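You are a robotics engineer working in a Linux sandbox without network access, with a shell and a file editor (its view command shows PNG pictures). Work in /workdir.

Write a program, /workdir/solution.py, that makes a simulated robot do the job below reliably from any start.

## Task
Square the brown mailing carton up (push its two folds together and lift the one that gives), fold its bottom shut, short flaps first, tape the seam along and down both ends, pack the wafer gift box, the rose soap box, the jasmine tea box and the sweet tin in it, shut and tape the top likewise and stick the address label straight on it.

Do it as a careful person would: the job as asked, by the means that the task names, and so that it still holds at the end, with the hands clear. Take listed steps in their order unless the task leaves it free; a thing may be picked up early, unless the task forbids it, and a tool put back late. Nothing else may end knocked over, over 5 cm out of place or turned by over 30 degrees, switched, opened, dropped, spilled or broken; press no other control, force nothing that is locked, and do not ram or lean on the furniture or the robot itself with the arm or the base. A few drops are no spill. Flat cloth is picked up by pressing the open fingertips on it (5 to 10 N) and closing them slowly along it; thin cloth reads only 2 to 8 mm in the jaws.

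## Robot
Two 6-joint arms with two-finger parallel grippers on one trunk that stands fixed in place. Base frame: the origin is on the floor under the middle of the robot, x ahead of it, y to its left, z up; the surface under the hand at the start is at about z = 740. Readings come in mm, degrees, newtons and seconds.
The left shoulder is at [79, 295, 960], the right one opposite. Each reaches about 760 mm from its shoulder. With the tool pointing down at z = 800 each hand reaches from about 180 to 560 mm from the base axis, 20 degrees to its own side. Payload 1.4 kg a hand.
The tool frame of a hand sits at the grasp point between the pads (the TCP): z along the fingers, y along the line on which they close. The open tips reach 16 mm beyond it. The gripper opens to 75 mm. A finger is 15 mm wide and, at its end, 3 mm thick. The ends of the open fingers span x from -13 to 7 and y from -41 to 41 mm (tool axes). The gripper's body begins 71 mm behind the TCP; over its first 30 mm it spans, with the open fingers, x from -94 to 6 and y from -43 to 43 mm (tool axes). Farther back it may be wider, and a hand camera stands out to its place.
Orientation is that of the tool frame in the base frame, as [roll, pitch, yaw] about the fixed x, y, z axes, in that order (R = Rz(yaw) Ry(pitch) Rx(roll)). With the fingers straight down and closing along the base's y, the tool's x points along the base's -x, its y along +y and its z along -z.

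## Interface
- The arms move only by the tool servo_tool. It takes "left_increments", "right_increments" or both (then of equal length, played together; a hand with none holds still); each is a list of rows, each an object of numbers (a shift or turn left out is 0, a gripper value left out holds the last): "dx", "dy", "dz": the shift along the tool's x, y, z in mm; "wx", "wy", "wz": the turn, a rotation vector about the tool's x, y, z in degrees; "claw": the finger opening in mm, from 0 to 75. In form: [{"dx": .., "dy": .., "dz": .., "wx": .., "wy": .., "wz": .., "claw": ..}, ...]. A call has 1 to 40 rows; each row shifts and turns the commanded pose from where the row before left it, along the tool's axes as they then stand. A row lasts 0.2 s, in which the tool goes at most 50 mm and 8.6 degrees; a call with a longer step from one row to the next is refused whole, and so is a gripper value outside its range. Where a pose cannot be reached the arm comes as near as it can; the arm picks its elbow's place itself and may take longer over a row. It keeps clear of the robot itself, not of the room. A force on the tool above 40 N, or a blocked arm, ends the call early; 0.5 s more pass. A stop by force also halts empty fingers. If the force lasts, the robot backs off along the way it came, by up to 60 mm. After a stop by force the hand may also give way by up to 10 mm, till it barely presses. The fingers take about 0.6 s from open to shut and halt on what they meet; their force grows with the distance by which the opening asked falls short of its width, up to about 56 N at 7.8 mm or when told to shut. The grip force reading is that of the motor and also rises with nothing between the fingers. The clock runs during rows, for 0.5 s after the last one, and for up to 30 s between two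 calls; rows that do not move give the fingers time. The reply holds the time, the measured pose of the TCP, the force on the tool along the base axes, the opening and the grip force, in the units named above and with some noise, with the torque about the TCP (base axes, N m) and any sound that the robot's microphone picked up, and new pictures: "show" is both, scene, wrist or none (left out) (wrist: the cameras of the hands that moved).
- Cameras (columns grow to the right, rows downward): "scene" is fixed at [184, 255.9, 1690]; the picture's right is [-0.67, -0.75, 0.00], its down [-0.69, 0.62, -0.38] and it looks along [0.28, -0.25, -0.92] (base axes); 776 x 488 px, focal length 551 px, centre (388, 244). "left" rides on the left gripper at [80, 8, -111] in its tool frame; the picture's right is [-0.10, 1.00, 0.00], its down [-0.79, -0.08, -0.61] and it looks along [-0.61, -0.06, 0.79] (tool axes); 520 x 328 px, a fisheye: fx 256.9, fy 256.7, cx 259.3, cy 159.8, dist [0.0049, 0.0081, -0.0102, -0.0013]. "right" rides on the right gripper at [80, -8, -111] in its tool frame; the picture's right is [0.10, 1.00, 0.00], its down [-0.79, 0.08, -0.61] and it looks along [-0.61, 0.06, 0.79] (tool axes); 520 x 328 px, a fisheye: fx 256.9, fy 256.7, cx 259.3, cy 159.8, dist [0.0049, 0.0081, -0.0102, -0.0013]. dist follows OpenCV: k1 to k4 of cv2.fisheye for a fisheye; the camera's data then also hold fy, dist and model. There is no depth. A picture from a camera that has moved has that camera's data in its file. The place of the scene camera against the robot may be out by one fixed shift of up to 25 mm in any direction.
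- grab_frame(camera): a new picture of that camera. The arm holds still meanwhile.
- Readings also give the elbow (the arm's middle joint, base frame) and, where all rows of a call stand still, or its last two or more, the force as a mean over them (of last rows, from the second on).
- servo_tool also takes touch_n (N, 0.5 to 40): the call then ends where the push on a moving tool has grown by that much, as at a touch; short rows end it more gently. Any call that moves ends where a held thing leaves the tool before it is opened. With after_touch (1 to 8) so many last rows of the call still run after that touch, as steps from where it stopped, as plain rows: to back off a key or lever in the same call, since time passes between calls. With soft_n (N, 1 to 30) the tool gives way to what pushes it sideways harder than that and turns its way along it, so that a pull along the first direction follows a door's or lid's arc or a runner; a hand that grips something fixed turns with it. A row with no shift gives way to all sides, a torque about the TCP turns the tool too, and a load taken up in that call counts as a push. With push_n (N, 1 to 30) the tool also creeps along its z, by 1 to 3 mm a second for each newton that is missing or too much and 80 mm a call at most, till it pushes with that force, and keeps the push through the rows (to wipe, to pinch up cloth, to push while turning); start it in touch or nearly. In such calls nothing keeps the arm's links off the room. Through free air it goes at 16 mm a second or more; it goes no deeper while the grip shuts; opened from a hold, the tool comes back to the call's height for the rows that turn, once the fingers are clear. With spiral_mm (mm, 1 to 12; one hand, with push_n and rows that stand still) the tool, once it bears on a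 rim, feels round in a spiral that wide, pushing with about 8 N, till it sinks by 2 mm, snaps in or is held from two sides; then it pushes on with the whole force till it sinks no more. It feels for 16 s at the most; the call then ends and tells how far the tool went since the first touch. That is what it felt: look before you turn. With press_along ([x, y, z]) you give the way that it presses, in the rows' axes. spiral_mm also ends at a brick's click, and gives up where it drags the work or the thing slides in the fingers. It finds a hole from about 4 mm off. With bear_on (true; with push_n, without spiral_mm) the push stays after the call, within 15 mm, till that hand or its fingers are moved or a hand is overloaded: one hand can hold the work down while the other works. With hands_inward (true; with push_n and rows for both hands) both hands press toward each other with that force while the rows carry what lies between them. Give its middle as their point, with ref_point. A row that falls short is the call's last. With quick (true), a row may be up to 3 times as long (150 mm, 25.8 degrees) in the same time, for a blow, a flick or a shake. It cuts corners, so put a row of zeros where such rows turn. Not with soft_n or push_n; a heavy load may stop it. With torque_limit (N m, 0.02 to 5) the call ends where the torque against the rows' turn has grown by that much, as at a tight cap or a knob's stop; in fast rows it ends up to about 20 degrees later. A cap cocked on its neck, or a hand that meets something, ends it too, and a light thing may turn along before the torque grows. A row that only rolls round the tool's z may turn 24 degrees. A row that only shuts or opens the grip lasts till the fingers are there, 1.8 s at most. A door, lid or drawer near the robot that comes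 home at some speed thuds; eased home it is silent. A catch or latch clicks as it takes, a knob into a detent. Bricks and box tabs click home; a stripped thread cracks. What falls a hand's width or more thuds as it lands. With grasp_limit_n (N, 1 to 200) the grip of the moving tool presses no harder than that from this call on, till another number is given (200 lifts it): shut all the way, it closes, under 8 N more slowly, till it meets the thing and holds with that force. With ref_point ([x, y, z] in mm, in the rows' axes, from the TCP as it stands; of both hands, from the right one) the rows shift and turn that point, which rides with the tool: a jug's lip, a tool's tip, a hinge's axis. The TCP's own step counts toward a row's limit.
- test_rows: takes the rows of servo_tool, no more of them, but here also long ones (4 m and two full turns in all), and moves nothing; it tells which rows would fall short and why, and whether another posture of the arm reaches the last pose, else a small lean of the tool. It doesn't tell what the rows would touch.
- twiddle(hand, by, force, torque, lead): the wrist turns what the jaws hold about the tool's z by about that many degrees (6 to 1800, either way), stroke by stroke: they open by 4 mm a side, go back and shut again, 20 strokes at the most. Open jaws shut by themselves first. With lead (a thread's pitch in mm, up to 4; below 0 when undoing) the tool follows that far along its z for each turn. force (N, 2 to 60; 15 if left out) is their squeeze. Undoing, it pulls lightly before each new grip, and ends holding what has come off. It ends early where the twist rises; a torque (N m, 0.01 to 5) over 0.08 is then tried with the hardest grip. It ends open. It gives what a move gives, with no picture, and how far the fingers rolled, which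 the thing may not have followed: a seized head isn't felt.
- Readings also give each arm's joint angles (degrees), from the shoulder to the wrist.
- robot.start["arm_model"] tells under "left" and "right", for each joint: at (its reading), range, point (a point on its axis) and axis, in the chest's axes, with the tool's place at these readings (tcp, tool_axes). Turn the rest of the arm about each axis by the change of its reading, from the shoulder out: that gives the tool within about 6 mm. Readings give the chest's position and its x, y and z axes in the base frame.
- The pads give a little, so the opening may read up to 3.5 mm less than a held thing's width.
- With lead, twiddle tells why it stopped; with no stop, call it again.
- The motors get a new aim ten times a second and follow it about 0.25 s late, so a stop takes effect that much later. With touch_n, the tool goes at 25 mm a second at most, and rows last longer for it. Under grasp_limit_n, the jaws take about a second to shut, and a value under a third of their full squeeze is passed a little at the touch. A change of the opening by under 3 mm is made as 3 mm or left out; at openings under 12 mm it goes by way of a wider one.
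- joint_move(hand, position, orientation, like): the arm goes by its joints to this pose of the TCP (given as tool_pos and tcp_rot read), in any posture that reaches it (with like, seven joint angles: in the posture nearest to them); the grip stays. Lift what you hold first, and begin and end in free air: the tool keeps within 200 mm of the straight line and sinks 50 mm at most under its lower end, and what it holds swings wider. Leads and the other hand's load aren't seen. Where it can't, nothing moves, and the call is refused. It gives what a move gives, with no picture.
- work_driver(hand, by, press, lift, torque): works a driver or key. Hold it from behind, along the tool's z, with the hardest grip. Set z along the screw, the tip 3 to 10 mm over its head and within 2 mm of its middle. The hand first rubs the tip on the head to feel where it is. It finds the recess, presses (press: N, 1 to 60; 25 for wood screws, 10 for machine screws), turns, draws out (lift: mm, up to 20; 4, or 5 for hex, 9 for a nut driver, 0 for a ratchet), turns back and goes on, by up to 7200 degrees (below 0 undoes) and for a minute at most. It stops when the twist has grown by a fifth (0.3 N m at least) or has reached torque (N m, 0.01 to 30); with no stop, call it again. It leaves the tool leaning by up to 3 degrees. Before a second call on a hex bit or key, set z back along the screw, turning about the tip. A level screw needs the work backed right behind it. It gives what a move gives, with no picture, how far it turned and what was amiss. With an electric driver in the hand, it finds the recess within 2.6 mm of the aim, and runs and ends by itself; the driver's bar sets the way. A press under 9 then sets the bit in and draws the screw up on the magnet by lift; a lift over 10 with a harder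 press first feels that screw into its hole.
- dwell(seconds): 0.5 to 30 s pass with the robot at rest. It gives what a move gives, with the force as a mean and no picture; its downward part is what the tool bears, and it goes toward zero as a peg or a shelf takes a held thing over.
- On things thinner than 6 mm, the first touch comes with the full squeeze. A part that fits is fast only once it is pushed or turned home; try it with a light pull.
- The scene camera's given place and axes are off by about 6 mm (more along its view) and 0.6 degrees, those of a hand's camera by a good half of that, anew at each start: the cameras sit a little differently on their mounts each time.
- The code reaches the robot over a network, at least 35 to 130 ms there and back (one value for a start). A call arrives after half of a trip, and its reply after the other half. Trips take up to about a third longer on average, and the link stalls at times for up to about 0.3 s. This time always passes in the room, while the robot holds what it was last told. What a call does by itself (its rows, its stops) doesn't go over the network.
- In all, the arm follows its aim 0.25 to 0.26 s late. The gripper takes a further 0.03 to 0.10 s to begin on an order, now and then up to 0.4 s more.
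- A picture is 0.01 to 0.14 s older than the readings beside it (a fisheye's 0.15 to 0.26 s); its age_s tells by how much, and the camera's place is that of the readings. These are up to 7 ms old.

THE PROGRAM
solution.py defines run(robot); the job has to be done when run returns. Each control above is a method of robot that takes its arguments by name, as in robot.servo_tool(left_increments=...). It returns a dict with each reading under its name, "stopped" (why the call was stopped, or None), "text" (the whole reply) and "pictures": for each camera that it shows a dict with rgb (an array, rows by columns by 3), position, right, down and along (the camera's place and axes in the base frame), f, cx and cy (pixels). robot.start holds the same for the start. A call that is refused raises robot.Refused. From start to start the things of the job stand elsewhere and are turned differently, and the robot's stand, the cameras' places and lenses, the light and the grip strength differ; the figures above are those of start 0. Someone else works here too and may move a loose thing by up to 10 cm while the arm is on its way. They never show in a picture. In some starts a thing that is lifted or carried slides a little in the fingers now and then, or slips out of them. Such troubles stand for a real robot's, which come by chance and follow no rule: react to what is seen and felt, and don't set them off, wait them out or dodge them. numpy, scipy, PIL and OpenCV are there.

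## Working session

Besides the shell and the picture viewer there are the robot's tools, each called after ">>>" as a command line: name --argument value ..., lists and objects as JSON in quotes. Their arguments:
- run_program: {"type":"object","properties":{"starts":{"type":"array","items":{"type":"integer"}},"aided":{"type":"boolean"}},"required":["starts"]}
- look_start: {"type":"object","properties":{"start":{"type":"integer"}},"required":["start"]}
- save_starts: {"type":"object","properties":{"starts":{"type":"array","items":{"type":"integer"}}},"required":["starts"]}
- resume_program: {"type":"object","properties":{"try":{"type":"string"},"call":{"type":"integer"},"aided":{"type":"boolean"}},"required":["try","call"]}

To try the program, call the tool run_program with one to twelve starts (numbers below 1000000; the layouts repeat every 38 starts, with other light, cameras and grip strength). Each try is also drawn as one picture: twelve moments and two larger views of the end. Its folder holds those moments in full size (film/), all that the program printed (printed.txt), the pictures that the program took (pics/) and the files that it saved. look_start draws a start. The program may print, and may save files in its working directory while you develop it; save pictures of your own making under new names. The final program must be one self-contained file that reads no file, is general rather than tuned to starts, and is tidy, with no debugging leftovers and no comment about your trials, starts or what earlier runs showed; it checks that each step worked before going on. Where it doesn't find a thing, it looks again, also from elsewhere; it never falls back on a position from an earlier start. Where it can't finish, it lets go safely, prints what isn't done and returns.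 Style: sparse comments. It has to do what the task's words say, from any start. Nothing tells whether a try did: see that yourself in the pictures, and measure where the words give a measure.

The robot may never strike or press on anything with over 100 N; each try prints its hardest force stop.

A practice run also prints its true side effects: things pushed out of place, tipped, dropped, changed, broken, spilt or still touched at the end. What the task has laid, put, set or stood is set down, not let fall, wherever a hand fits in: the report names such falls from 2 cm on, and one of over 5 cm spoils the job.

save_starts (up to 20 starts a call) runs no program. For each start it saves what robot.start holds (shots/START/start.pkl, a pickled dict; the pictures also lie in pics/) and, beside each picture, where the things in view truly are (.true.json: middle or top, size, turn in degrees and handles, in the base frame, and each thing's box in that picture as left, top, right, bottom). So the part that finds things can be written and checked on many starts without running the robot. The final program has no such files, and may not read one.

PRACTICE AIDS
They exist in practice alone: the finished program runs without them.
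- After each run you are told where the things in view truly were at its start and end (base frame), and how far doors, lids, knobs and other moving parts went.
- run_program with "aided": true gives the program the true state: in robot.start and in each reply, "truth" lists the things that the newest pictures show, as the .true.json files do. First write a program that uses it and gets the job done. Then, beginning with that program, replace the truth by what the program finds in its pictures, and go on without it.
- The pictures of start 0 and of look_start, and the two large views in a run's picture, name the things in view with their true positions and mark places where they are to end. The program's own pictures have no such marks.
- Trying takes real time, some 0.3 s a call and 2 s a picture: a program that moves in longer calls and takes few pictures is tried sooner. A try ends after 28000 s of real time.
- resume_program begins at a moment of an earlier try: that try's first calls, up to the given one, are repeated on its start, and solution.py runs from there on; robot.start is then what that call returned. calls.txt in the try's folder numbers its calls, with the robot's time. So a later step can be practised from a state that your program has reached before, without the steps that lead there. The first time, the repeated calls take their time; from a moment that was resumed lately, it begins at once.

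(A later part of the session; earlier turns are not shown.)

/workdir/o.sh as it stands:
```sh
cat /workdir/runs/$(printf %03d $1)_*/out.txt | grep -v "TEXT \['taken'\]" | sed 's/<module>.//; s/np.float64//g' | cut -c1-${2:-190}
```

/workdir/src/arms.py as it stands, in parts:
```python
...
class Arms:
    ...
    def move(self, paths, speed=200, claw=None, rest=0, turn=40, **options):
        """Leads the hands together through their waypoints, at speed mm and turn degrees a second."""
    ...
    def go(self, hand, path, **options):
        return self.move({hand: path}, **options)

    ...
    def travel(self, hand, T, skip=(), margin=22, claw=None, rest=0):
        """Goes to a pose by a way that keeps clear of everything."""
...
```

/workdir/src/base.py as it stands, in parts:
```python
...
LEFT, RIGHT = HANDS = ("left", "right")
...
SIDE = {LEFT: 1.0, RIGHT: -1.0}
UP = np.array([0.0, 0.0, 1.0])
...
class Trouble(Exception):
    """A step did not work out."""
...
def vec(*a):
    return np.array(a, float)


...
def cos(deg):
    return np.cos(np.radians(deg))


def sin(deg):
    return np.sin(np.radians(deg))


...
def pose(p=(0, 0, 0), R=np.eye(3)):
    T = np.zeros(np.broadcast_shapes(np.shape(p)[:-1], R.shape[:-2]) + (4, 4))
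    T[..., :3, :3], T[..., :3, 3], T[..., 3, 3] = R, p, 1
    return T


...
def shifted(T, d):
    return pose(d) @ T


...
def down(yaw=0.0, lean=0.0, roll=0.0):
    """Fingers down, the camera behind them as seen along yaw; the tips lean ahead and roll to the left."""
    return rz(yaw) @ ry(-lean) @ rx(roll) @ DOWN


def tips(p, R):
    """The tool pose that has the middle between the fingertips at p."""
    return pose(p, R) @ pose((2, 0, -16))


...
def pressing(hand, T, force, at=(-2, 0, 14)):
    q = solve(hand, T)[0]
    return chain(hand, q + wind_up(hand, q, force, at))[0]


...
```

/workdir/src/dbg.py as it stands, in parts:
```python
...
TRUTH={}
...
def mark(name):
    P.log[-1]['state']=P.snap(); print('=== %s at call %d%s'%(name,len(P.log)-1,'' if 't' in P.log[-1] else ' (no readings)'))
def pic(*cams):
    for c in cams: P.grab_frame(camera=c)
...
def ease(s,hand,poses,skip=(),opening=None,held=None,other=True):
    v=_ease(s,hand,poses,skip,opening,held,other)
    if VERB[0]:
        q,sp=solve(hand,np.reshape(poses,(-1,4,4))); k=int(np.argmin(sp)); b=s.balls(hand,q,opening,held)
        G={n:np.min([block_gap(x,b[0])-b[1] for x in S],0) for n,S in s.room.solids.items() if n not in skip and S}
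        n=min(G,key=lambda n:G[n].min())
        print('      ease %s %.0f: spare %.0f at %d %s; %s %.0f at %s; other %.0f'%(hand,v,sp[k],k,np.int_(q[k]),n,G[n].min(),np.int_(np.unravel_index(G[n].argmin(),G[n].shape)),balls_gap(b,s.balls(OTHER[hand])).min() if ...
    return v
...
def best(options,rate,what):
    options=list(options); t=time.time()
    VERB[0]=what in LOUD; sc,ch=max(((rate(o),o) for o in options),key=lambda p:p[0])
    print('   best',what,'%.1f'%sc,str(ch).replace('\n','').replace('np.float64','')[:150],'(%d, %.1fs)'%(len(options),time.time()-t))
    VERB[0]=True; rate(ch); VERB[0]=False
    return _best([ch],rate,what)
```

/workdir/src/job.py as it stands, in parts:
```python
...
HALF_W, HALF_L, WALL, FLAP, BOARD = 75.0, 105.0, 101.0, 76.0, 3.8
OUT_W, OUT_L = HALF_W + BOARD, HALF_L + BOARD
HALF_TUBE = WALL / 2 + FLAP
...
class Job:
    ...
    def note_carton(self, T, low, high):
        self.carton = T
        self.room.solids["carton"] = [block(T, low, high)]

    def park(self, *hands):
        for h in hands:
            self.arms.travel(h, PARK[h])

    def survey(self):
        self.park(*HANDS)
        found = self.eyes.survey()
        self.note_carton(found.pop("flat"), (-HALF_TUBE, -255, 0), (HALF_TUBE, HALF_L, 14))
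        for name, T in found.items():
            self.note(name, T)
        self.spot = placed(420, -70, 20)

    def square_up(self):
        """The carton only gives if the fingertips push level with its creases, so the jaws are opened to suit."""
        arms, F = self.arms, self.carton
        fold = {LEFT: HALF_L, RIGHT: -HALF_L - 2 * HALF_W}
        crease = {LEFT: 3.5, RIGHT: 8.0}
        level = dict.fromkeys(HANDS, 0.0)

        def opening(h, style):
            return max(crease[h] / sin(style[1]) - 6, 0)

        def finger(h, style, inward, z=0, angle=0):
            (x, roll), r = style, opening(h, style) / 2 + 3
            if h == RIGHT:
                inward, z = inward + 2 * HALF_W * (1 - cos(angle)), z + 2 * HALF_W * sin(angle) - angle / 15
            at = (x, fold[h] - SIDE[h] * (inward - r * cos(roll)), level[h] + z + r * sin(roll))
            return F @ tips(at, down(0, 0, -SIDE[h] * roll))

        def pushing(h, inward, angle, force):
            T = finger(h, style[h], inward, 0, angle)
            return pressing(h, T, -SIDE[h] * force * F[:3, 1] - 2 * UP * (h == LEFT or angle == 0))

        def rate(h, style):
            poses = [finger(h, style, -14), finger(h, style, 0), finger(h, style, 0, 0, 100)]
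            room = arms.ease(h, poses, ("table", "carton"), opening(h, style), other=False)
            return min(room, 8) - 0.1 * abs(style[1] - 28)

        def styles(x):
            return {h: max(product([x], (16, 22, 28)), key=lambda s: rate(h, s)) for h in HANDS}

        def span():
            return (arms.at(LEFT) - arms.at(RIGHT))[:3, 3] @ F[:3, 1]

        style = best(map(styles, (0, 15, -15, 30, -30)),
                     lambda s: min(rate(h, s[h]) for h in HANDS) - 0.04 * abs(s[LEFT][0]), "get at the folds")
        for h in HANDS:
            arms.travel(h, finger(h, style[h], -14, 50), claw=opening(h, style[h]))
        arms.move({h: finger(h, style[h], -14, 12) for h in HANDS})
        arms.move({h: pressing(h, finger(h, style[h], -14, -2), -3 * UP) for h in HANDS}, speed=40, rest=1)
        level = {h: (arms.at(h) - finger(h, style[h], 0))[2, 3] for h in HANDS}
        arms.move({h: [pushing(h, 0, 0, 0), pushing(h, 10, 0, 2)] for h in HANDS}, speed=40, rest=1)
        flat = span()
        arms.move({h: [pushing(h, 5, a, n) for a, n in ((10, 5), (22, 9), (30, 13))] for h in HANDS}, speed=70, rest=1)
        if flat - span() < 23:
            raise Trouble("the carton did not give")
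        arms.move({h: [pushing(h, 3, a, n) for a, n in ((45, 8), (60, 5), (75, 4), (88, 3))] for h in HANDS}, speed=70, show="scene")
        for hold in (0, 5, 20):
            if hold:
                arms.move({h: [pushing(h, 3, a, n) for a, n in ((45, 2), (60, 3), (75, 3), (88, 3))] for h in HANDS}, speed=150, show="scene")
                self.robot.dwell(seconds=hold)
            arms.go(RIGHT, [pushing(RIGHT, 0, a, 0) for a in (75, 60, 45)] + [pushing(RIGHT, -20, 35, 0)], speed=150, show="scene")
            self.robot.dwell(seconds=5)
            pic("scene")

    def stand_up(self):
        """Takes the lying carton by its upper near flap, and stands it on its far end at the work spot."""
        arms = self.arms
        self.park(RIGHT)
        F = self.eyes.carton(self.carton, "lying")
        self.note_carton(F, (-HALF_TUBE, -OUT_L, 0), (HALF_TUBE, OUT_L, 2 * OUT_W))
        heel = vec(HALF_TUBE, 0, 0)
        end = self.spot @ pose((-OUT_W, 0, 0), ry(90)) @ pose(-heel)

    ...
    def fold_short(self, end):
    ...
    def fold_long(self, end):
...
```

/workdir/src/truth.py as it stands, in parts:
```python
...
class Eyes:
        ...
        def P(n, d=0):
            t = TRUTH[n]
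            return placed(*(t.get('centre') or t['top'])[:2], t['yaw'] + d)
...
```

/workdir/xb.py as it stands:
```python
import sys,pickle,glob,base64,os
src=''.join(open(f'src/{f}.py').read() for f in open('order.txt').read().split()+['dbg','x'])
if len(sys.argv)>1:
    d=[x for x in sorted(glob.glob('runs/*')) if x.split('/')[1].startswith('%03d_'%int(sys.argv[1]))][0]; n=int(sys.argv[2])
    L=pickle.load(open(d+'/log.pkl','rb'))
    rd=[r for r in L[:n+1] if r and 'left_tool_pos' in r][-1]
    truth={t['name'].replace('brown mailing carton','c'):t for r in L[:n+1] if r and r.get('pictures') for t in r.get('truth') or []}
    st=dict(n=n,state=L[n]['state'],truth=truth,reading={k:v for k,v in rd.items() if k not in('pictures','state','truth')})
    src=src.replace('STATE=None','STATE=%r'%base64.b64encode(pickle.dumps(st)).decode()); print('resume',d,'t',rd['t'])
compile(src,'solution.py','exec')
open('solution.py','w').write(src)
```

>>> run_program --starts '[35]' --aided true

```text
start 35: the program ran to its end; ended at 75 s after 23 calls; force stops 0; side effects: none; picture: runs/023_start35/film.png
truly, at the start (base frame, mm): wafer gift box middle [528.0, 251.0, 757.0], turned 78.0 degrees; brown mailing carton inside top [383.0, 0.0, 818.0], turned -94.0 degrees; rose soap box middle [658.0, -63.0, 755.0], turned 145.0 degrees; jasmine tea box middle [656.0, 37.0, 759.0], turned -59.0 degrees; sweet tin middle [623.0, -199.0, 757.0], turned 97.0 degrees; address label middle [377.0, 256.0, 815.0], turned -94.0 degrees; brown mailing carton back bottom flap middle [328.0, -146.0, 751.0], turned to 0.0 degrees (shut 90.0, open 0.0); brown mailing carton back wall middle [416.0, -153.0, 751.0], turned to 178.0 degrees (shut 90.0, open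 0.0); brown mailing carton front bottom flap middle [339.0, 3.0, 742.0], turned to 0.0 degrees (shut 90.0, open 0.0); brown mailing carton left bottom flap middle [345.0, 33.0, 748.0], turned to 0.0 degrees (shut 90.0, open 0.0); brown mailing carton left wall middle [430.0, 27.0, 748.0], turned to 2.0 degrees (shut 90.0, open 0.0); label feeder middle [403.0, 254.0, 777.0], turned -94.0 degrees; brown mailing carton back top flap middle [505.0, -160.0, 751.0], turned to 0.0 degrees (shut 90.0, open 0.0); brown mailing carton front top flap middle [516.0, -10.0, 742.0], turned to 0.0 degrees (shut 90.0, open 0.0); brown mailing carton left top flap middle [515.0, 20.0, 748.0], turned to 0.0 degrees (shut 90.0, open 0.0); red tape gun middle [411.0, -414.0, 769.0], turned 6.0 degrees
truly, at the end (base frame, mm): brown mailing carton middle [427.0, -9.0, 742.0], turned -94.0 degrees; wafer gift box middle [528.0, 251.0, 757.0], turned 78.0 degrees; brown mailing carton inside top [383.0, -6.0, 818.0], turned -94.0 degrees; rose soap box middle [658.0, -63.0, 755.0], turned 145.0 degrees; jasmine tea box middle [656.0, 37.0, 759.0], turned -59.0 degrees; sweet tin middle [623.0, -199.0, 757.0], turned 97.0 degrees; address label middle [377.0, 256.0, 815.0], turned -94.0 degrees; brown mailing carton left wall middle [430.0, 31.0, 782.0], turned to 29.2 degrees (shut 90.0, open 0.0); brown mailing carton left top flap middle [515.0, 25.0, 781.0], turned to 1.2 degrees (shut 90.0, open 0.0); brown mailing carton right wall middle [415.0, -180.0, 779.0], turned to 29.2 degrees (shut 90.0, open 0.0); brown mailing carton right top flap middle [500.0, -186.0, 779.0], turned to -0.0 degrees (shut 90.0, open 0.0); brown mailing carton front top flap middle [516.0, -16.0,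 742.0], turned to 0.4 degrees (shut 90.0, open 0.0); brown mailing carton back wall middle [418.0, -140.0, 819.0], turned to 150.8 degrees (shut 90.0, open 0.0); brown mailing carton left bottom flap middle [345.0, 37.0, 782.0], turned to 0.0 degrees (shut 90.0, open 0.0); brown mailing carton back top flap middle [506.0, -146.0, 819.0], turned to -0.0 degrees (shut 90.0, open 0.0); red tape gun middle [411.0, -414.0, 769.0], turned 6.0 degrees
truly, parts that move: brown mailing carton back bottom flap turns from 90 (shut) to 0 (open) degrees: 0 at the start, 0 to 0 on the way, 0 at the end; brown mailing carton back wall turns from 90 (shut) to 0 (open) degrees: 178 at the start, 92.9 to 178 on the way, 150.8 at the end; brown mailing carton front bottom flap turns from 90 (shut) to 0 (open) degrees: 0 at the start, 0 to 0.2 on the way, 0.2 at the end; brown mailing carton left bottom flap turns from 90 (shut) to 0 (open) degrees: 0 at the start, 0 to 0 on the way, 0 at the end; brown mailing carton left wall turns from 90 (shut) to 0 (open) degrees: 2 at the start, 2 to 87.1 on the way, 29.2 at the end; brown mailing carton back top flap turns from 90 (shut) to 0 (open) degrees: 0 at the start, 0 to 0 on the way, -0 at the end; brown mailing carton front top flap turns from 90 (shut) to 0 (open) degrees: 0 at the start, 0 to 0.4 on the way, 0.4 at the end; brown mailing carton left top flap turns from 90 (shut) to 0 (open) degrees: 0 at the start, 0 to 1.4 on the way, 1.2 at the end
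```

```bash
cd /workdir && ./o.sh 23 | sed 's/c inside.*//' | tail -42
```

```text
    T bbf=0 btf=0 bw=178 fbf=0 ftf=0 lbf=0 ltf=0 lw=2 
#1 park/travel l t 2.2 [288 432 961] e [-2  2  1] F [ 1.  -1.1 -1. ] op 75.0
#2 park/travel r t 4.5 [ 293 -430  959] e [ 3  0 -1] F [ 1.9 -0.8  0.6] op 75.0
    T bbf=0 btf=0 bw=178 lbf=0 
   best get at the folds 1.3 {'left': (30, 16), 'right': (30, 16)} (5, 0.0s)
      ease left 7: spare 41 at 1 [-18  57  72  46 105 -14]; feeder 15 at [0 8]; other 999
      ease right 4: spare 23 at 2 [19 41 67 64 75 23]; gun 7 at [ 0 16]; other 999
#4 square_up/travel l t 7.7 [468 126 810] e [3 2 3] F [ 5.4 -1.1  0.5] op 6.4
#5 square_up/travel r t 9.8 [ 434 -294  809] e [-2 -2  0] F [-1.9 -0.3  0.7] op 23.2
#6 square_up l t 10.7 [468 128 771] e [3 3 2] F [-4.2  1.   1.2] op 6.4
#6 square_up r t 10.7 [ 434 -294  772] e [-1 -2  1] F [-0.9  0.5  0.8] op 23.2
#7 square_up l t 12.1 [466 127 756] e [ 5 -1 10] F [1.3 0.5 6. ] op 6.2
#7 square_up r t 12.1 [ 433 -294  759] e [0 0 8] F [-1.9 -0.3  5.9] op 23.2
#8 square_up l t 14.0 [464 102 758] e [ 3 10  5] F [-0.5  2.4  1.2] op 6.2
#8 square_up r t 14.0 [ 436 -274  759] e [  0 -13   3] F [-0.2 -3.   1. ] op 23.0
#9 square_up l t 16.8 [465  98 758] e [  8  58 -13] F [ 0.8 12.2  0.6] op 5.3
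#9 square_up r t 16.8 [ 440 -244  841] e [  1 -51  -7] F [ -1.8 -11.    3.8] op 22.4
#10 square_up l t 19.7 [465 103 757] e [3 9 3] F [-0.7  2.4  1.1] op 6.2
#10 square_up r t 19.7 [ 448 -136  906] e [ -1 -20   0] F [-5.5 -5.3 -0.7] op 23.0
    T btf=0 bw=92 ftf=0 lbf=0 ltf=1 lw=87 rbf=0 rtf=0 c [428  -8 743] -93.0 0; 
#11 square_up r t 21.9 [ 438 -272  844] e [ 1 -2  2] F [ 2.1 -1.5 -0.4] op 23.2
    T btf=0 bw=149 ftf=0 lbf=0 ltf=1 lw=30 rbf=0 c [427  -5 742] -94.0 0; 
    T btf=0 bw=149 ftf=0 lbf=0 ltf=1 lw=30 rbf=0 c [427  -5 742] -94.0 0; 
#14 square_up l t 30.0 [465  97 758] e [4 3 4] F [-0.2  0.9  0.1] op 6.4
#14 square_up r t 30.0 [ 448 -115  908] e [0 0 1] F [-4.4 -1.2 -0.4] op 23.2
    T bbf=0 btf=0 bw=150 fbf=0 ftf=0 lbf=0 ltf=1 lw=29 c [427  -9 742] -94.0 0; 
#16 square_up r t 37.9 [ 438 -271  844] e [ 1 -1  2] F [-0.7  0.3  0.9] op 23.2
    T btf=0 bw=150 ftf=0 lbf=0 ltf=1 lw=29 rbf=0 c [427  -9 742] -94.0 0; 
    T btf=0 bw=150 ftf=0 lbf=0 ltf=1 lw=29 rbf=0 c [427  -9 742] -94.0 0; 
#19 square_up l t 46.0 [465  97 758] e [3 3 4] F [ 0.4 -0.2 -0.1] op 6.4
#19 square_up r t 46.0 [ 451 -116  907] e [2 0 0] F [1.8 0.8 0.2] op 23.2
    T bbf=0 btf=0 bw=150 fbf=0 ftf=0 lbf=0 ltf=1 lw=29 c [427  -9 742] -94.0 0; 
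#21 square_up r t 68.9 [ 439 -271  845] e [2 0 3] F [1.5 0.1 1.2] op 23.2
    T btf=0 bw=150 ftf=0 lbf=0 ltf=1 lw=29 rbf=0 c [427  -9 742] -94.0 0; 
    T btf=0 bw=150 ftf=0 lbf=0 ltf=1 lw=29 rbf=0 c [427  -9 742] -94.0 0; 
=== squared at call 23 (no readings)
=== end at call 23 (no readings)
```

```bash
cd /workdir && cat > src/x.py <<'E'
def main(j):
    a=j.arms; F=j.carton
    P.dwell(seconds=25)
    T=a.at(RIGHT)
    def at(t,o=0): return shifted(T,F[:3,:3]@vec(0,150*(cos(87)-cos(t))-o,150*(sin(t)-sin(87))))
    a.go(RIGHT,[at(75),at(60),at(45),at(35,20)],speed=100,show='scene')
    P.dwell(seconds=10); pic('scene')
E
python3 xb.py 23 10 && python3 dry.py 35 | tail -5
```

```text
resume runs/023_start35 t 19.7
=== end at call 14

['#12 <module>/dry r t 22.3 [ 434 -294  851] e [ -4 -24   9] F [-5.5 -5.3 -0.7] op 23.0']
```

>>> resume_program --try "023_start35" --call 10 --aided true

```text
start 35: the program ran to its end; ended at 59 s after 4 calls; force stops 0; side effects: parcel left is still touched; picture: runs/024_start35/film.png
truly, at the start (base frame, mm): wafer gift box middle [528.0, 251.0, 757.0], turned 78.0 degrees; brown mailing carton inside top [383.0, 0.0, 818.0], turned -94.0 degrees; rose soap box middle [658.0, -63.0, 755.0], turned 145.0 degrees; jasmine tea box middle [656.0, 37.0, 759.0], turned -59.0 degrees; sweet tin middle [623.0, -199.0, 757.0], turned 97.0 degrees; address label middle [377.0, 256.0, 815.0], turned -94.0 degrees; brown mailing carton back bottom flap middle [328.0, -146.0, 751.0], turned to 0.0 degrees (shut 90.0, open 0.0); brown mailing carton back wall middle [416.0, -153.0, 751.0], turned to 178.0 degrees (shut 90.0, open 0.0); brown mailing carton front bottom flap middle [339.0, 3.0, 742.0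], turned to 0.0 degrees (shut 90.0, open 0.0); brown mailing carton left bottom flap middle [345.0, 33.0, 748.0], turned to 0.0 degrees (shut 90.0, open 0.0); brown mailing carton left wall middle [430.0, 27.0, 748.0], turned to 2.0 degrees (shut 90.0, open 0.0); label feeder middle [403.0, 254.0, 777.0], turned -94.0 degrees; brown mailing carton back top flap middle [505.0, -160.0, 751.0], turned to 0.0 degrees (shut 90.0, open 0.0); brown mailing carton front top flap middle [516.0, -10.0, 742.0], turned to 0.0 degrees (shut 90.0, open 0.0); brown mailing carton left top flap middle [515.0, 20.0, 748.0], turned to 0.0 degrees (shut 90.0, open 0.0); red tape gun middle [411.0, -414.0, 769.0], turned 6.0 degrees
truly, at the end (base frame, mm): brown mailing carton middle [427.0, -6.0, 742.0], turned -93.0 degrees; wafer gift box middle [528.0, 251.0, 757.0], turned 78.0 degrees; brown mailing carton inside top [382.0, -3.0, 819.0], turned -93.0 degrees; rose soap box middle [658.0, -63.0, 755.0], turned 145.0 degrees; jasmine tea box middle [656.0, 37.0, 759.0], turned -59.0 degrees; sweet tin middle [623.0, -199.0, 757.0], turned 97.0 degrees; address label middle [377.0, 256.0, 815.0], turned -94.0 degrees; brown mailing carton left wall middle [430.0, 43.0, 793.0], turned to 39.6 degrees (shut 90.0, open 0.0); brown mailing carton left top flap middle [515.0, 37.0, 792.0], turned to 1.4 degrees (shut 90.0, open 0.0); brown mailing carton right wall middle [418.0, -170.0, 790.0], turned to 39.6 degrees (shut 90.0, open 0.0); brown mailing carton right top flap middle [502.0, -174.0, 790.0], turned to -0.0 degrees (shut 90.0, open 0.0); brown mailing carton front top flap middle [516.0, -11.0, 742.0], turned to 0.4 degrees (shut 90.0, open 0.0); brown mailing carton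 left bottom flap middle [345.0, 47.0, 793.0], turned to 0.0 degrees (shut 90.0, open 0.0); brown mailing carton back wall middle [420.0, -121.0, 841.0], turned to 140.4 degrees (shut 90.0, open 0.0); label feeder middle [403.0, 254.0, 777.0], turned -94.0 degrees; red tape gun middle [411.0, -414.0, 769.0], turned 6.0 degrees
truly, parts that move: brown mailing carton back bottom flap turns from 90 (shut) to 0 (open) degrees: 0 at the start, 0 to 0 on the way, 0 at the end; brown mailing carton back wall turns from 90 (shut) to 0 (open) degrees: 178 at the start, 92.9 to 178 on the way, 140.4 at the end; brown mailing carton front bottom flap turns from 90 (shut) to 0 (open) degrees: 0 at the start, 0 to 0 on the way, 0 at the end; brown mailing carton left bottom flap turns from 90 (shut) to 0 (open) degrees: 0 at the start, 0 to 0 on the way, 0 at the end; brown mailing carton left wall turns from 90 (shut) to 0 (open) degrees: 2 at the start, 2 to 87.1 on the way, 39.6 at the end; brown mailing carton back top flap turns from 90 (shut) to 0 (open) degrees: 0 at the start, 0 to 0 on the way, -0 at the end; brown mailing carton front top flap turns from 90 (shut) to 0 (open) degrees: 0 at the start, 0 to 0.4 on the way, 0.4 at the end; brown mailing carton left top flap turns from 90 (shut) to 0 (open) degrees: 0 at the start, 0 to 1.4 on the way, 1.4 at the end
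```

```bash
cd /workdir && ./o.sh 24 | sed 's/c inside.*//' | tail -42
```

```text
    T btf=0 bw=92 ftf=0 lbf=0 ltf=1 lw=87 rbf=0 rtf=0 c [428  -8 743] -93.0 0; 
#12 _run_code/r t 48.0 [ 439 -272  846] e [ 1 -1  3] F [ 1.3  0.  -0.1] op 23.2
    T btf=0 bw=140 ftf=0 lbf=0 ltf=1 lw=39 rbf=0 c [427  -6 742] -93.0 0; 
    T btf=0 bw=140 ftf=0 lbf=0 ltf=1 lw=39 rbf=0 c [427  -6 742] -93.0 0; 
=== end at call 14 (no readings)
```

```bash
cd /workdir && sed -i 's/at(35,20)\]/at(35,10),at(25,30)]/' src/x.py && python3 xb.py 23 10
```

```text
resume runs/023_start35 t 19.7
```

>>> resume_program --try "023_start35" --call 10 --aided true

```text
start 35: the program ran to its end; ended at 59 s after 4 calls; force stops 0; side effects: parcel left is still touched; picture: runs/025_start35/film.png
truly, at the start (base frame, mm): wafer gift box middle [528.0, 251.0, 757.0], turned 78.0 degrees; brown mailing carton inside top [383.0, 0.0, 818.0], turned -94.0 degrees; rose soap box middle [658.0, -63.0, 755.0], turned 145.0 degrees; jasmine tea box middle [656.0, 37.0, 759.0], turned -59.0 degrees; sweet tin middle [623.0, -199.0, 757.0], turned 97.0 degrees; address label middle [377.0, 256.0, 815.0], turned -94.0 degrees; brown mailing carton back bottom flap middle [328.0, -146.0, 751.0], turned to 0.0 degrees (shut 90.0, open 0.0); brown mailing carton back wall middle [416.0, -153.0, 751.0], turned to 178.0 degrees (shut 90.0, open 0.0); brown mailing carton front bottom flap middle [339.0, 3.0, 742.0], turned to 0.0 degrees (shut 90.0, open 0.0); brown mailing carton left bottom flap middle [345.0, 33.0, 748.0], turned to 0.0 degrees (shut 90.0, open 0.0); brown mailing carton left wall middle [430.0, 27.0, 748.0], turned to 2.0 degrees (shut 90.0, open 0.0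); label feeder middle [403.0, 254.0, 777.0], turned -94.0 degrees; brown mailing carton back top flap middle [505.0, -160.0, 751.0], turned to 0.0 degrees (shut 90.0, open 0.0); brown mailing carton front top flap middle [516.0, -10.0, 742.0], turned to 0.0 degrees (shut 90.0, open 0.0); brown mailing carton left top flap middle [515.0, 20.0, 748.0], turned to 0.0 degrees (shut 90.0, open 0.0); red tape gun middle [411.0, -414.0, 769.0], turned 6.0 degrees
truly, at the end (base frame, mm): brown mailing carton middle [427.0, -6.0, 742.0], turned -93.0 degrees; wafer gift box middle [528.0, 251.0, 757.0], turned 78.0 degrees; brown mailing carton inside top [382.0, -3.0, 819.0], turned -93.0 degrees; rose soap box middle [658.0, -63.0, 755.0], turned 145.0 degrees; jasmine tea box middle [656.0, 37.0, 759.0], turned -59.0 degrees; sweet tin middle [623.0, -199.0, 757.0], turned 97.0 degrees; address label middle [377.0, 256.0, 815.0], turned -94.0 degrees; brown mailing carton left wall middle [430.0, 43.0, 793.0], turned to 39.6 degrees (shut 90.0, open 0.0); brown mailing carton left top flap middle [515.0, 37.0, 792.0], turned to 1.4 degrees (shut 90.0, open 0.0); red tape gun middle [411.0, -414.0, 769.0], turned 6.0 degrees; brown mailing carton right wall middle [418.0, -170.0, 790.0], turned to 39.6 degrees (shut 90.0, open 0.0); brown mailing carton front top flap middle [516.0, -11.0, 742.0], turned to 0.4 degrees (shut 90.0, open 0.0); brown mailing carton left bottom flap middle [345.0, 47.0, 793.0], turned to 0.0 degrees (shut 90.0, open 0.0); brown mailing carton right top flap middle [502.0, -174.0, 790.0], turned to -0.0 degrees (shut 90.0, open 0.0); label feeder middle [403.0, 254.0, 777.0], turned -94.0 degrees; brown mailing carton front bottom flap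 middle [338.0, -1.0, 742.0], turned to 0.2 degrees (shut 90.0, open 0.0)
truly, parts that move: brown mailing carton back bottom flap turns from 90 (shut) to 0 (open) degrees: 0 at the start, 0 to 0 on the way, 0 at the end; brown mailing carton back wall turns from 90 (shut) to 0 (open) degrees: 178 at the start, 92.9 to 178 on the way, 92.9 at the end; brown mailing carton front bottom flap turns from 90 (shut) to 0 (open) degrees: 0 at the start, 0 to 0.2 on the way, 0.2 at the end; brown mailing carton left bottom flap turns from 90 (shut) to 0 (open) degrees: 0 at the start, 0 to 0 on the way, 0 at the end; brown mailing carton left wall turns from 90 (shut) to 0 (open) degrees: 2 at the start, 2 to 87.1 on the way, 39.6 at the end; brown mailing carton back top flap turns from 90 (shut) to 0 (open) degrees: 0 at the start, 0 to 0 on the way, -0 at the end; brown mailing carton front top flap turns from 90 (shut) to 0 (open) degrees: 0 at the start, 0 to 0.4 on the way, 0.4 at the end; brown mailing carton left top flap turns from 90 (shut) to 0 (open) degrees: 0 at the start, 0 to 1.4 on the way, 1.4 at the end
```

```bash
cd /workdir
python3 - <<'E'
s=open('src/job.py').read()
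a=s.index("        arms.move({h: [pushing(h, 3, a, n) for a, n in ((45, 8)"); b=s.index("    def stand_up")
s=s[:a]+'''        slide = 60
        arms.move({h: [pushing(h, 3 + SIDE[h] * slide * (a - 30) / 55, a, n) for a, n in ((45, 8), (60, 5), (72, 4), (85, 3))]
                   for h in HANDS}, speed=70)
        F = F @ pose((0, -slide, 0))

        def corner(angle, depth, lean):
            roll = max(80 - angle / 2, 20)
            edge = vec(style[RIGHT][0], -HALF_L - 2 * HALF_W * cos(angle), level[RIGHT] + 5 + 2 * HALF_W * sin(angle))
            return F @ tips(edge + depth * vec(0, sin(roll), -cos(roll)), down(0, lean, roll))

        lean = best((10, 0, 20, 30, -10), lambda l: min(8, arms.ease(
            RIGHT, [corner(80, -30, l), corner(138, 30, l)], ("carton",), other=False)), "square the carton")
        arms.go(RIGHT, corner(80, 12, lean), claw=44, speed=60, rest=1)
        arms.go(RIGHT, [corner(a, 28, lean) for a in (85, 95)], speed=60, show="scene")
        arms.go(LEFT, shifted(arms.at(LEFT), F[:3, :3] @ vec(0, 40, 70)))
        self.note_carton(F, (-HALF_TUBE, -OUT_L, 0), (HALF_TUBE, OUT_L + 20, 2 * OUT_W))
        self.park(LEFT)
        arms.go(RIGHT, [corner(a, 26, lean) for a in (110, 122, 132, 138)], speed=70, rest=20, show="scene")
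        arms.go(RIGHT, [corner(a, 15, lean) for a in (132, 120, 105, 90)] + [corner(85, -30, lean)], speed=90, show="scene")
        self.note_carton(F, (-HALF_TUBE, -OUT_L, 0), (HALF_TUBE, OUT_L, 2 * OUT_W))

'''+s[b:]
open('src/job.py','w').write(s)
E
cat > src/x.py <<'E'
def main(j):
    j.survey(); j.square_up(); mark('squared'); j.stand_up(); mark('stood'); j.fold_short('bottom'); mark('short'); j.fold_long('bottom')
E
python3 xb.py && python3 dry.py 35 | tail -5
```

```text
   best fold the long flaps 8.4 (0, 40) (6, 0.0s)
      ease right 24: spare 26 at 0 [ 68  17  87  61 127  67]; robot 49 at [ 0 28]; other 999
=== end at call 37

['#37 dry/fold_long r t 78.2 [269  38 982] e [0 0 0] F [ 0.4 -0.8  0.2] op 0.0']
```

>>> run_program --starts '[35]' --aided true

```text
start 35: the program ran to its end; ended at 84 s after 37 calls; force stops 0; side effects: none; picture: runs/026_start35/film.png
truly, at the start (base frame, mm): wafer gift box middle [528.0, 251.0, 757.0], turned 78.0 degrees; brown mailing carton inside top [383.0, 0.0, 818.0], turned -94.0 degrees; rose soap box middle [658.0, -63.0, 755.0], turned 145.0 degrees; jasmine tea box middle [656.0, 37.0, 759.0], turned -59.0 degrees; sweet tin middle [623.0, -199.0, 757.0], turned 97.0 degrees; address label middle [377.0, 256.0, 815.0], turned -94.0 degrees; brown mailing carton back bottom flap middle [328.0, -146.0, 751.0], turned to 0.0 degrees (shut 90.0, open 0.0); brown mailing carton back wall middle [416.0, -153.0, 751.0], turned to 178.0 degrees (shut 90.0, open 0.0); brown mailing carton front bottom flap middle [339.0, 3.0, 742.0], turned to 0.0 degrees (shut 90.0, open 0.0); brown mailing carton left bottom flap middle [345.0, 33.0, 748.0], turned to 0.0 degrees (shut 90.0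, open 0.0); brown mailing carton left wall middle [430.0, 27.0, 748.0], turned to 2.0 degrees (shut 90.0, open 0.0); label feeder middle [403.0, 254.0, 777.0], turned -94.0 degrees; brown mailing carton back top flap middle [505.0, -160.0, 751.0], turned to 0.0 degrees (shut 90.0, open 0.0); brown mailing carton front top flap middle [516.0, -10.0, 742.0], turned to 0.0 degrees (shut 90.0, open 0.0); brown mailing carton left top flap middle [515.0, 20.0, 748.0], turned to 0.0 degrees (shut 90.0, open 0.0); red tape gun middle [411.0, -414.0, 769.0], turned 6.0 degrees
truly, at the end (base frame, mm): brown mailing carton middle [424.0, 56.0, 742.0], turned -90.0 degrees; wafer gift box middle [528.0, 251.0, 757.0], turned 78.0 degrees; brown mailing carton inside top [379.0, 56.0, 818.0], turned -90.0 degrees; rose soap box middle [658.0, -63.0, 755.0], turned 145.0 degrees; jasmine tea box middle [656.0, 37.0, 759.0], turned -59.0 degrees; sweet tin middle [623.0, -199.0, 757.0], turned 97.0 degrees; address label middle [377.0, 256.0, 815.0], turned -94.0 degrees; brown mailing carton left top flap middle [509.0, 94.0, 776.0], turned to 1.1 degrees (shut 90.0, open 0.0); brown mailing carton left wall middle [424.0, 94.0, 777.0], turned to 24.9 degrees (shut 90.0, open 0.0); brown mailing carton left bottom flap middle [339.0, 93.0, 777.0], turned to -0.0 degrees (shut 90.0, open 0.0); brown mailing carton front top flap middle [513.0, 56.0, 742.0], turned to 0.3 degrees (shut 90.0, open 0.0); brown mailing carton back bottom flap middle [336.0, -80.0, 809.0], turned to -0.0 degrees (shut 90.0, open 0.0); brown mailing carton front bottom flap middle [335.0, 56.0, 742.0], turned to 0.3 degrees (shut 90.0, open 0.0); brown mailing carton back top flap middle [513.0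, -80.0, 809.0], turned to 0.0 degrees (shut 90.0, open 0.0); brown mailing carton back wall middle [424.0, -80.0, 809.0], turned to 155.1 degrees (shut 90.0, open 0.0); label feeder middle [403.0, 254.0, 777.0], turned -94.0 degrees
truly, parts that move: brown mailing carton back bottom flap turns from 90 (shut) to 0 (open) degrees: 0 at the start, 0 to 0 on the way, -0 at the end; brown mailing carton back wall turns from 90 (shut) to 0 (open) degrees: 178 at the start, 94.2 to 178 on the way, 155.1 at the end; brown mailing carton front bottom flap turns from 90 (shut) to 0 (open) degrees: 0 at the start, 0 to 0.3 on the way, 0.3 at the end; brown mailing carton left bottom flap turns from 90 (shut) to 0 (open) degrees: 0 at the start, 0 to 0 on the way, -0 at the end; brown mailing carton left wall turns from 90 (shut) to 0 (open) degrees: 2 at the start, 2 to 85.8 on the way, 24.9 at the end; brown mailing carton back top flap turns from 90 (shut) to 0 (open) degrees: 0 at the start, 0 to 0 on the way, 0 at the end; brown mailing carton front top flap turns from 90 (shut) to 0 (open) degrees: 0 at the start, 0 to 0.3 on the way, 0.3 at the end; brown mailing carton left top flap turns from 90 (shut) to 0 (open) degrees: 0 at the start, 0 to 1.4 on the way, 1.1 at the end
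```

```bash
cd /workdir && ./o.sh 26 | sed 's/red tape.*//' | tail -n +16
```

```text
#9 square_up l t 16.7 [464  98 758] e [  8  58 -13] F [ 0.8 12.1  0.2] op 6.7
#9 square_up r t 16.7 [ 440 -248  837] e [  1 -55 -11] F [ -1.4 -11.2   4. ] op 22.4
#10 square_up l t 19.2 [463  73 758] e [ 5 39  4] F [-4.4  9.9  4.9] op 7.8
#10 square_up r t 19.2 [ 443 -195  904] e [ -1 -11  -2] F [-1.5 -2.4 -0.9] op 23.0
   best square the carton 8.0 10 (5, 0.0s)
      ease right 32: spare 35 at 0 [-4 26 91 52 49 -1]; robot 64 at [ 1 33]; other 999
#11 square_up r t 20.6 [ 441 -203  892] e [ 1 -5 -3] F [ 3.  -2.  -0.1] op 44.2
#12 square_up r t 22.5 [ 445 -175  896] e [  2 -25  13] F [ -4.  -10.3   7.4] op 43.7
    T btf=0 bw=94 fbf=0 ftf=0 lbf=0 ltf=0 lw=85 rbf=0 rtf=0 c [431 -33 742] -94.0 0; c inside [386 -30 819] -94.0 ;
#13 square_up l t 23.8 [469 119 827] e [ 1  2 -1] F [-4.6  1.4  0.6] op 7.6
#14 park/travel l t 26.4 [290 430 958] e [ 0  0 -2] F [2.2 0.7 1. ] op 7.6
#15 square_up r t 33.1 [450 -58 836] e [ 0 -3  1] F [-1.2 -0.9  0.1] op 44.2
    T bbf=0 btf=0 bw=155 fbf=0 ftf=0 lbf=0 ltf=1 lw=24 rbf=0 c [424  56 742] -90.0 0; c inside [379  56 818] -90.0 ;
#16 square_up r t 36.3 [ 439 -210  927] e [ 0  0 -3] F [ 0.6  1.  -0.4] op 44.2
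    T bbf=0 btf=0 bw=155 fbf=0 ftf=0 lw=24 rbf=0 c [424  56 742] -90.0 0; c inside [379  56 818] -90.0 ; 
=== squared at call 16
#17 park/travel r t 38.4 [ 293 -430  961] e [3 0 1] F [ 1.3  0.6 -0.2] op 44.2
    T bbf=0 bw=155 fbf=0 lbf=0 ltf=1 lw=24 rbf=0 c [424  56 742] -90.0 0; c inside [379  56 818] -90.0 ; 
   carton lying [424.  56.] 0.0 guess [423.7 -63. ] -4.0
   best stand the carton up -0.0 ('left', -45.0, 0) (18, 0.0s)
      ease left -0: spare -0 at 0 [-63   1 174 -67  75  66]; robot 4 at [ 0 18]; other 999
#19 stand_up/travel l t 44.1 [277  55 900] e [ 3 -1  1] F [ 0.6 -0.2  1.8] op 44.8
#20 stand_up l t 45.4 [315  56 899] e [-1  0  0] F [-1.5  1.2  1.9] op 44.8
#21 stand_up l t 47.0 [320  57 918] e [-1  1 -2] F [-0.7 -0.7 -2.3] op 0.0
#22 stand_up l t 50.7 [490 -44 993] e [0 0 3] F [-5.4  3.3 -1.9] op 0.0
#23 stand_up l t 52.0 [490 -44 976] e [0 1 1] F [-2.   0.2 -1.4] op 0.0
    T bbf=0 btf=0 bw=155 ftf=0 lbf=0 ltf=1 lw=24 rbf=0 c [424  56 742] -90.0 0; c inside [379  56 818] -90.0 ; 
#24 stand_up/grip l t 53.2 [490 -44 977] e [0 0 2] F [ 1.1 -0.6  0.4] op 55.2
#25 stand_up l t 54.7 [ 489  -44 1013] e [ 0  0 -4] F [-0.4  1.  -0.1] op 55.2
=== stood at call 25
    T bbf=0 btf=0 bw=155 ftf=0 lbf=0 ltf=1 lw=24 rbf=0 c [424  56 742] -90.0 0; c inside [379  56 818] -90.0 ; 
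   carton standing [379.  56.] 0.0 guess [420. -70.] 20.0
   best fold the short flaps 8.0 (35, 0) (8, 0.0s)
      ease left 16: spare 16 at 0 [  0  10  99  70 139  91]; robot 77 at [ 8 33]; other 999
   best fold the short flaps 8.0 (35, 0) (8, 0.0s)
      ease right 37: spare 39 at 0 [ 18   8 102  47  43 -62]; robot 74 at [ 8 33]; other 999
#27 fold_short/travel r t 58.7 [ 383 -107  974] e [  4 -15  -4] F [-3.3 -4.5 -1.5] op 30.2
#28 fold_short/travel l t 62.0 [379 207 982] e [0 2 4] F [-3.4 -0.8  0.2] op 30.0
#29 fold_short l t 64.5 [379 130 959] e [0 1 2] F [2.  1.6 2.2] op 30.0
#29 fold_short r t 64.5 [379 -18 959] e [ 0 -1  2] F [-2.6 -1.8 -1.8] op 30.2
    T bbf=0 btf=0 bw=155 fbf=0 lbf=0 ltf=1 lw=24 rbf=0 c [424  56 742] -90.0 0; c inside [379  56 818] -90.0 ;
#30 fold_short l t 67.2 [378 126 891] e [-1 -2  3] F [-0.4 -0.7  0.8] op 30.0
#30 fold_short r t 67.2 [379 -14 889] e [0 1 1] F [0.8 1.  1.3] op 30.2
    T bbf=0 btf=0 bw=155 fbf=0 lbf=0 ltf=1 lw=24 rbf=0 c [424  56 742] -90.0 0; c inside [379  56 818] -90.0 ;
#31 fold_short l t 69.7 [377 224 977] e [-2  0 -1] F [ 0.7 -0.3 -0.1] op 30.0
#31 fold_short r t 69.7 [ 382 -112  976] e [ 3  1 -1] F [-2.9  0.5 -0.9] op 30.2
    T bbf=0 btf=0 bw=155 lbf=0 ltf=1 lw=24 rbf=0 rtf=0 c [424  56 742] -90.0 0; c inside [379  56 818] -90.0 ;
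=== short at call 31
    T bbf=0 btf=0 bw=155 lbf=0 ltf=1 lw=24 rbf=0 rtf=0 c [424  56 742] -90.0 0; c inside [379  56 818] -90.0 ;
   carton standing [379.  56.] 0.0 guess [379.  56.] 0.0
   best fold the long flaps 8.4 (0, 40) (6, 0.0s)
      ease left 16: spare 16 at 0 [-16  36  59  70 127  68]; robot 66 at [ 0 33]; other 999
   best fold the long flaps 8.4 (0, 40) (6, 0.0s)
      ease right 23: spare 23 at 0 [ 71  26  74  64 127  66]; robot 46 at [ 0 35]; other 999
#33 fold_long/travel l t 72.0 [484 101 984] e [0 3 2] F [-5.5  1.5 -1.5] op 0.0
#34 fold_long/travel r t 75.9 [263  86 984] e [1 0 2] F [-0.5 -5.1 -1.6] op 0.0
#35 fold_long l t 78.0 [427  99 971] e [ 1  1 -1] F [ 1.3 -0.1  1.4] op 0.0
#35 fold_long r t 78.0 [319  86 977] e [-1  0  4] F [-1.   0.2  0.3] op 0.0
    T bbf=0 btf=0 bw=155 fbf=0 ftf=0 lbf=0 ltf=1 lw=24 c [424  56 742] -90.0 0; c inside [379  56 818] -90.0 ;
#36 fold_long l t 80.9 [387 115 904] e [4 0 4] F [0.6 0.4 1. ] op 0.0
#36 fold_long r t 80.9 [325  69 894] e [-1  1  3] F [0.2 0.5 0.6] op 0.0
    T bbf=0 bw=155 fbf=0 ftf=0 lbf=0 ltf=1 lw=24 rbf=0 c [424  56 742] -90.0 0; c inside [379  56 818] -90.0 ;
#37 fold_long l t 83.5 [484  98 984] e [0 0 2] F [ 3.7 -1.8  1.6] op 0.0
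#37 fold_long r t 83.5 [262  88 981] e [ 0  2 -1] F [-0.1  0.8  0.4] op 0.0
    T bbf=0 btf=0 bw=155 fbf=0 ftf=0 lbf=0 ltf=1 lw=24 c [424  56 742] -90.0 0; c inside [379  56 818] -90.0 ;
=== end at call 37
```

```bash
cd /workdir && python3 - <<'E'
s=open('src/job.py').read()
a=s.index("    def square_up"); b=s.index("    def stand_up")
s=s[:a]+'''    def square_up(self):
        """The carton only gives if the fingertips push level with its creases, so the jaws are opened to suit."""
        arms, F = self.arms, self.carton
        fold = {LEFT: HALF_L, RIGHT: -HALF_L - 2 * HALF_W}
        crease = {LEFT: 3.5, RIGHT: 8.0}
        level = dict.fromkeys(HANDS, 0.0)
        slide = 70

        def opening(h, style):
            return max(crease[h] / sin(style[1]) - 6, 0)

        def finger(h, style, inward, z=0, angle=0):
            (x, roll), r, late = style, opening(h, style) / 2 + 3, max(angle - 30, 0) / 60
            inward, roll = inward + SIDE[h] * slide * late, roll + (38 - roll) * late
            if h == RIGHT:
                inward, z = inward + 2 * HALF_W * (1 - cos(angle)), z + 2 * HALF_W * sin(angle) - angle / 6
            elif late:
                z += 4
            at = (x, fold[h] - SIDE[h] * (inward - r * cos(roll)), level[h] + z + r * sin(roll))
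            return F @ tips(at, down(0, 0, -SIDE[h] * roll))

        def pushing(h, inward, angle, force):
            T = finger(h, style[h], inward, 0, angle)
            return pressing(h, T, -SIDE[h] * force * F[:3, 1] - 2 * UP * (angle <= 30 * (h == LEFT)))

        def rate(h, style):
            poses = [finger(h, style, -14), finger(h, style, 0), finger(h, style, 0, 0, 90)]
            room = arms.ease(h, poses, ("table", "carton"), opening(h, style), other=False)
            return min(room, 8) - 0.1 * abs(style[1] - 22)

        def styles(x):
            return {h: max(product([x], (16, 22)), key=lambda s: rate(h, s)) for h in HANDS}

        def span():
            return (arms.at(LEFT) - arms.at(RIGHT))[:3, 3] @ F[:3, 1]

        style = best(map(styles, (0, 15, -15, 30, -30)),
                     lambda s: min(rate(h, s[h]) for h in HANDS) - 0.08 * abs(s[LEFT][0]), "get at the folds")
        for h in HANDS:
            arms.travel(h, finger(h, style[h], -14, 50), claw=opening(h, style[h]))
        arms.move({h: finger(h, style[h], -14, 12) for h in HANDS})
        arms.move({h: pressing(h, finger(h, style[h], -14, -2), -3 * UP) for h in HANDS}, speed=40, rest=1)
        level = {h: (arms.at(h) - finger(h, style[h], 0))[2, 3] for h in HANDS}
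        arms.move({h: [pushing(h, 0, 0, 0), pushing(h, 10, 0, 2)] for h in HANDS}, speed=40, rest=1)
        flat = span()
        arms.move({h: [pushing(h, 5, a, n) for a, n in ((10, 5), (22, 9), (30, 13))] for h in HANDS}, speed=70, rest=1)
        if flat - span() < 21:
            raise Trouble("the carton did not give")
        arms.move({h: [pushing(h, 3, a, n) for a, n in ((45, 8), (60, 5), (75, 4), (90, 3))] for h in HANDS}, speed=70, show="scene")
        F = F @ pose((0, -slide, 0))

        def corner(angle, force, above=0):
            roll = np.interp(angle, (90, 135), (35, 14))
            y = -HALF_L - 2 * HALF_W * cos(angle) + 38 - 24 * cos(roll)
            z = level[RIGHT] + 2 * BOARD + 2 * HALF_W * sin(angle) - 22 * sin(roll) + above
            T = F @ tips((style[RIGHT][0], y, z), down(0, 0, roll))
            return pressing(RIGHT, T, force * (0.25 * sin(angle) ** 4 * F[:3, 1] - UP))

        arms.go(RIGHT, corner(88, 0, 8), claw=44, speed=60, rest=1)
        arms.go(RIGHT, [corner(90, 5), corner(94, 11)], speed=60, show="scene")
        arms.go(LEFT, shifted(arms.at(LEFT), F[:3, :3] @ vec(0, 40, 50)), speed=80)
        self.note_carton(F, (-HALF_TUBE, -OUT_L, 0), (HALF_TUBE, OUT_L + 20, 2 * OUT_W))
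        self.park(LEFT)
        pic("scene")
        arms.go(RIGHT, [corner(a, n) for a, n in ((108, 11), (122, 10), (135, 9))], speed=70, rest=20, show="scene")
        arms.go(RIGHT, [corner(a, n) for a, n in ((128, 5), (115, 4), (100, 2), (90, 0))] + [corner(85, 0, 45)], speed=90, show="scene")
        self.note_carton(F, (-HALF_TUBE, -OUT_L, 0), (HALF_TUBE, OUT_L, 2 * OUT_W))

'''+s[b:]
open('src/job.py','w').write(s)
E
cat > src/x.py <<'E'
def main(j):
    j.survey(); j.square_up(); mark('squared')
    if TRUTH['c back wall']['now']>110: return
    j.stand_up(); mark('stood'); j.fold_short('bottom'); mark('short'); j.fold_long('bottom')
E
python3 xb.py && python3 dry.py 35 | tail -5
```

```text
      ease right 4: spare 30 at 2 [ 0 35 84 57 52  4]; gun 7 at [ 0 16]; other 999
=== squared at call 17
=== end at call 17

['#17 dry/square_up r t 35.0 [ 443 -184  934] e [0 0 0] F [ 0.4 -0.8  0.2] op 44.0']
```

>>> run_program --starts '[35]' --aided true

```text
start 35: the program ran to its end; ended at 79 s after 37 calls; force stops 0; side effects: none; picture: runs/027_start35/film.png
truly, at the start (base frame, mm): wafer gift box middle [528.0, 251.0, 757.0], turned 78.0 degrees; brown mailing carton inside top [383.0, 0.0, 818.0], turned -94.0 degrees; rose soap box middle [658.0, -63.0, 755.0], turned 145.0 degrees; jasmine tea box middle [656.0, 37.0, 759.0], turned -59.0 degrees; sweet tin middle [623.0, -199.0, 757.0], turned 97.0 degrees; address label middle [377.0, 256.0, 815.0], turned -94.0 degrees; brown mailing carton back bottom flap middle [328.0, -146.0, 751.0], turned to 0.0 degrees (shut 90.0, open 0.0); brown mailing carton back wall middle [416.0, -153.0, 751.0], turned to 178.0 degrees (shut 90.0, open 0.0); brown mailing carton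 front bottom flap middle [339.0, 3.0, 742.0], turned to 0.0 degrees (shut 90.0, open 0.0); brown mailing carton left bottom flap middle [345.0, 33.0, 748.0], turned to 0.0 degrees (shut 90.0, open 0.0); brown mailing carton left wall middle [430.0, 27.0, 748.0], turned to 2.0 degrees (shut 90.0, open 0.0); label feeder middle [403.0, 254.0, 777.0], turned -94.0 degrees; brown mailing carton back top flap middle [505.0, -160.0, 751.0], turned to 0.0 degrees (shut 90.0, open 0.0); brown mailing carton front top flap middle [516.0, -10.0, 742.0], turned to 0.0 degrees (shut 90.0, open 0.0); brown mailing carton left top flap middle [515.0, 20.0, 748.0], turned to 0.0 degrees (shut 90.0, open 0.0); red tape gun middle [411.0, -414.0, 769.0], turned 6.0 degrees
truly, at the end (base frame, mm): brown mailing carton middle [442.0, -49.0, 742.0], turned -95.0 degrees; wafer gift box middle [528.0, 251.0, 757.0], turned 78.0 degrees; rose soap box middle [658.0, -63.0, 755.0], turned 145.0 degrees; jasmine tea box middle [656.0, 37.0, 759.0], turned -59.0 degrees; sweet tin middle [623.0, -199.0, 757.0], turned 97.0 degrees; address label middle [377.0, 256.0, 815.0], turned -94.0 degrees; brown mailing carton back bottom flap middle [353.0, -46.0, 894.0], turned to 1.6 degrees (shut 90.0, open 0.0); brown mailing carton back wall middle [441.0, -53.0, 895.0], turned to 91.6 degrees (shut 90.0, open 0.0); brown mailing carton back top flap middle [530.0, -60.0, 895.0], turned to 0.0 degrees (shut 90.0, open 0.0); brown mailing carton left wall middle [450.0, 55.0, 819.0], turned to 88.4 degrees (shut 90.0, open 0.0); brown mailing carton left bottom flap middle [365.0, 62.0, 819.0], turned to 0.1 degrees (shut 90.0, open 0.0); brown mailing carton left top flap middle [535.0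, 48.0, 819.0], turned to 1.3 degrees (shut 90.0, open 0.0); brown mailing carton right bottom flap middle [348.0, -151.0, 818.0], turned to -0.2 degrees (shut 90.0, open 0.0); brown mailing carton right wall middle [433.0, -158.0, 819.0], turned to 88.4 degrees (shut 90.0, open 0.0); brown mailing carton front bottom flap middle [353.0, -42.0, 743.0], turned to 1.3 degrees (shut 90.0, open 0.0); brown mailing carton right top flap middle [518.0, -164.0, 818.0], turned to -0.0 degrees (shut 90.0, open 0.0)
truly, parts that move: brown mailing carton back bottom flap turns from 90 (shut) to 0 (open) degrees: 0 at the start, 0 to 10.3 on the way, 1.6 at the end; brown mailing carton back wall turns from 90 (shut) to 0 (open) degrees: 178 at the start, 45 to 178 on the way, 91.6 at the end; brown mailing carton front bottom flap turns from 90 (shut) to 0 (open) degrees: 0 at the start, 0 to 5.4 on the way, 1.3 at the end; brown mailing carton left bottom flap turns from 90 (shut) to 0 (open) degrees: 0 at the start, 0 to 0.1 on the way, 0.1 at the end; brown mailing carton left wall turns from 90 (shut) to 0 (open) degrees: 2 at the start, 2 to 135 on the way, 88.4 at the end; brown mailing carton back top flap turns from 90 (shut) to 0 (open) degrees: 0 at the start, 0 to 0 on the way, 0 at the end; brown mailing carton front top flap turns from 90 (shut) to 0 (open) degrees: 0 at the start, 0 to 0 on the way, 0 at the end; brown mailing carton left top flap turns from 90 (shut) to 0 (open) degrees: 0 at the start, 0 to 1.6 on the way, 1.3 at the end
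```

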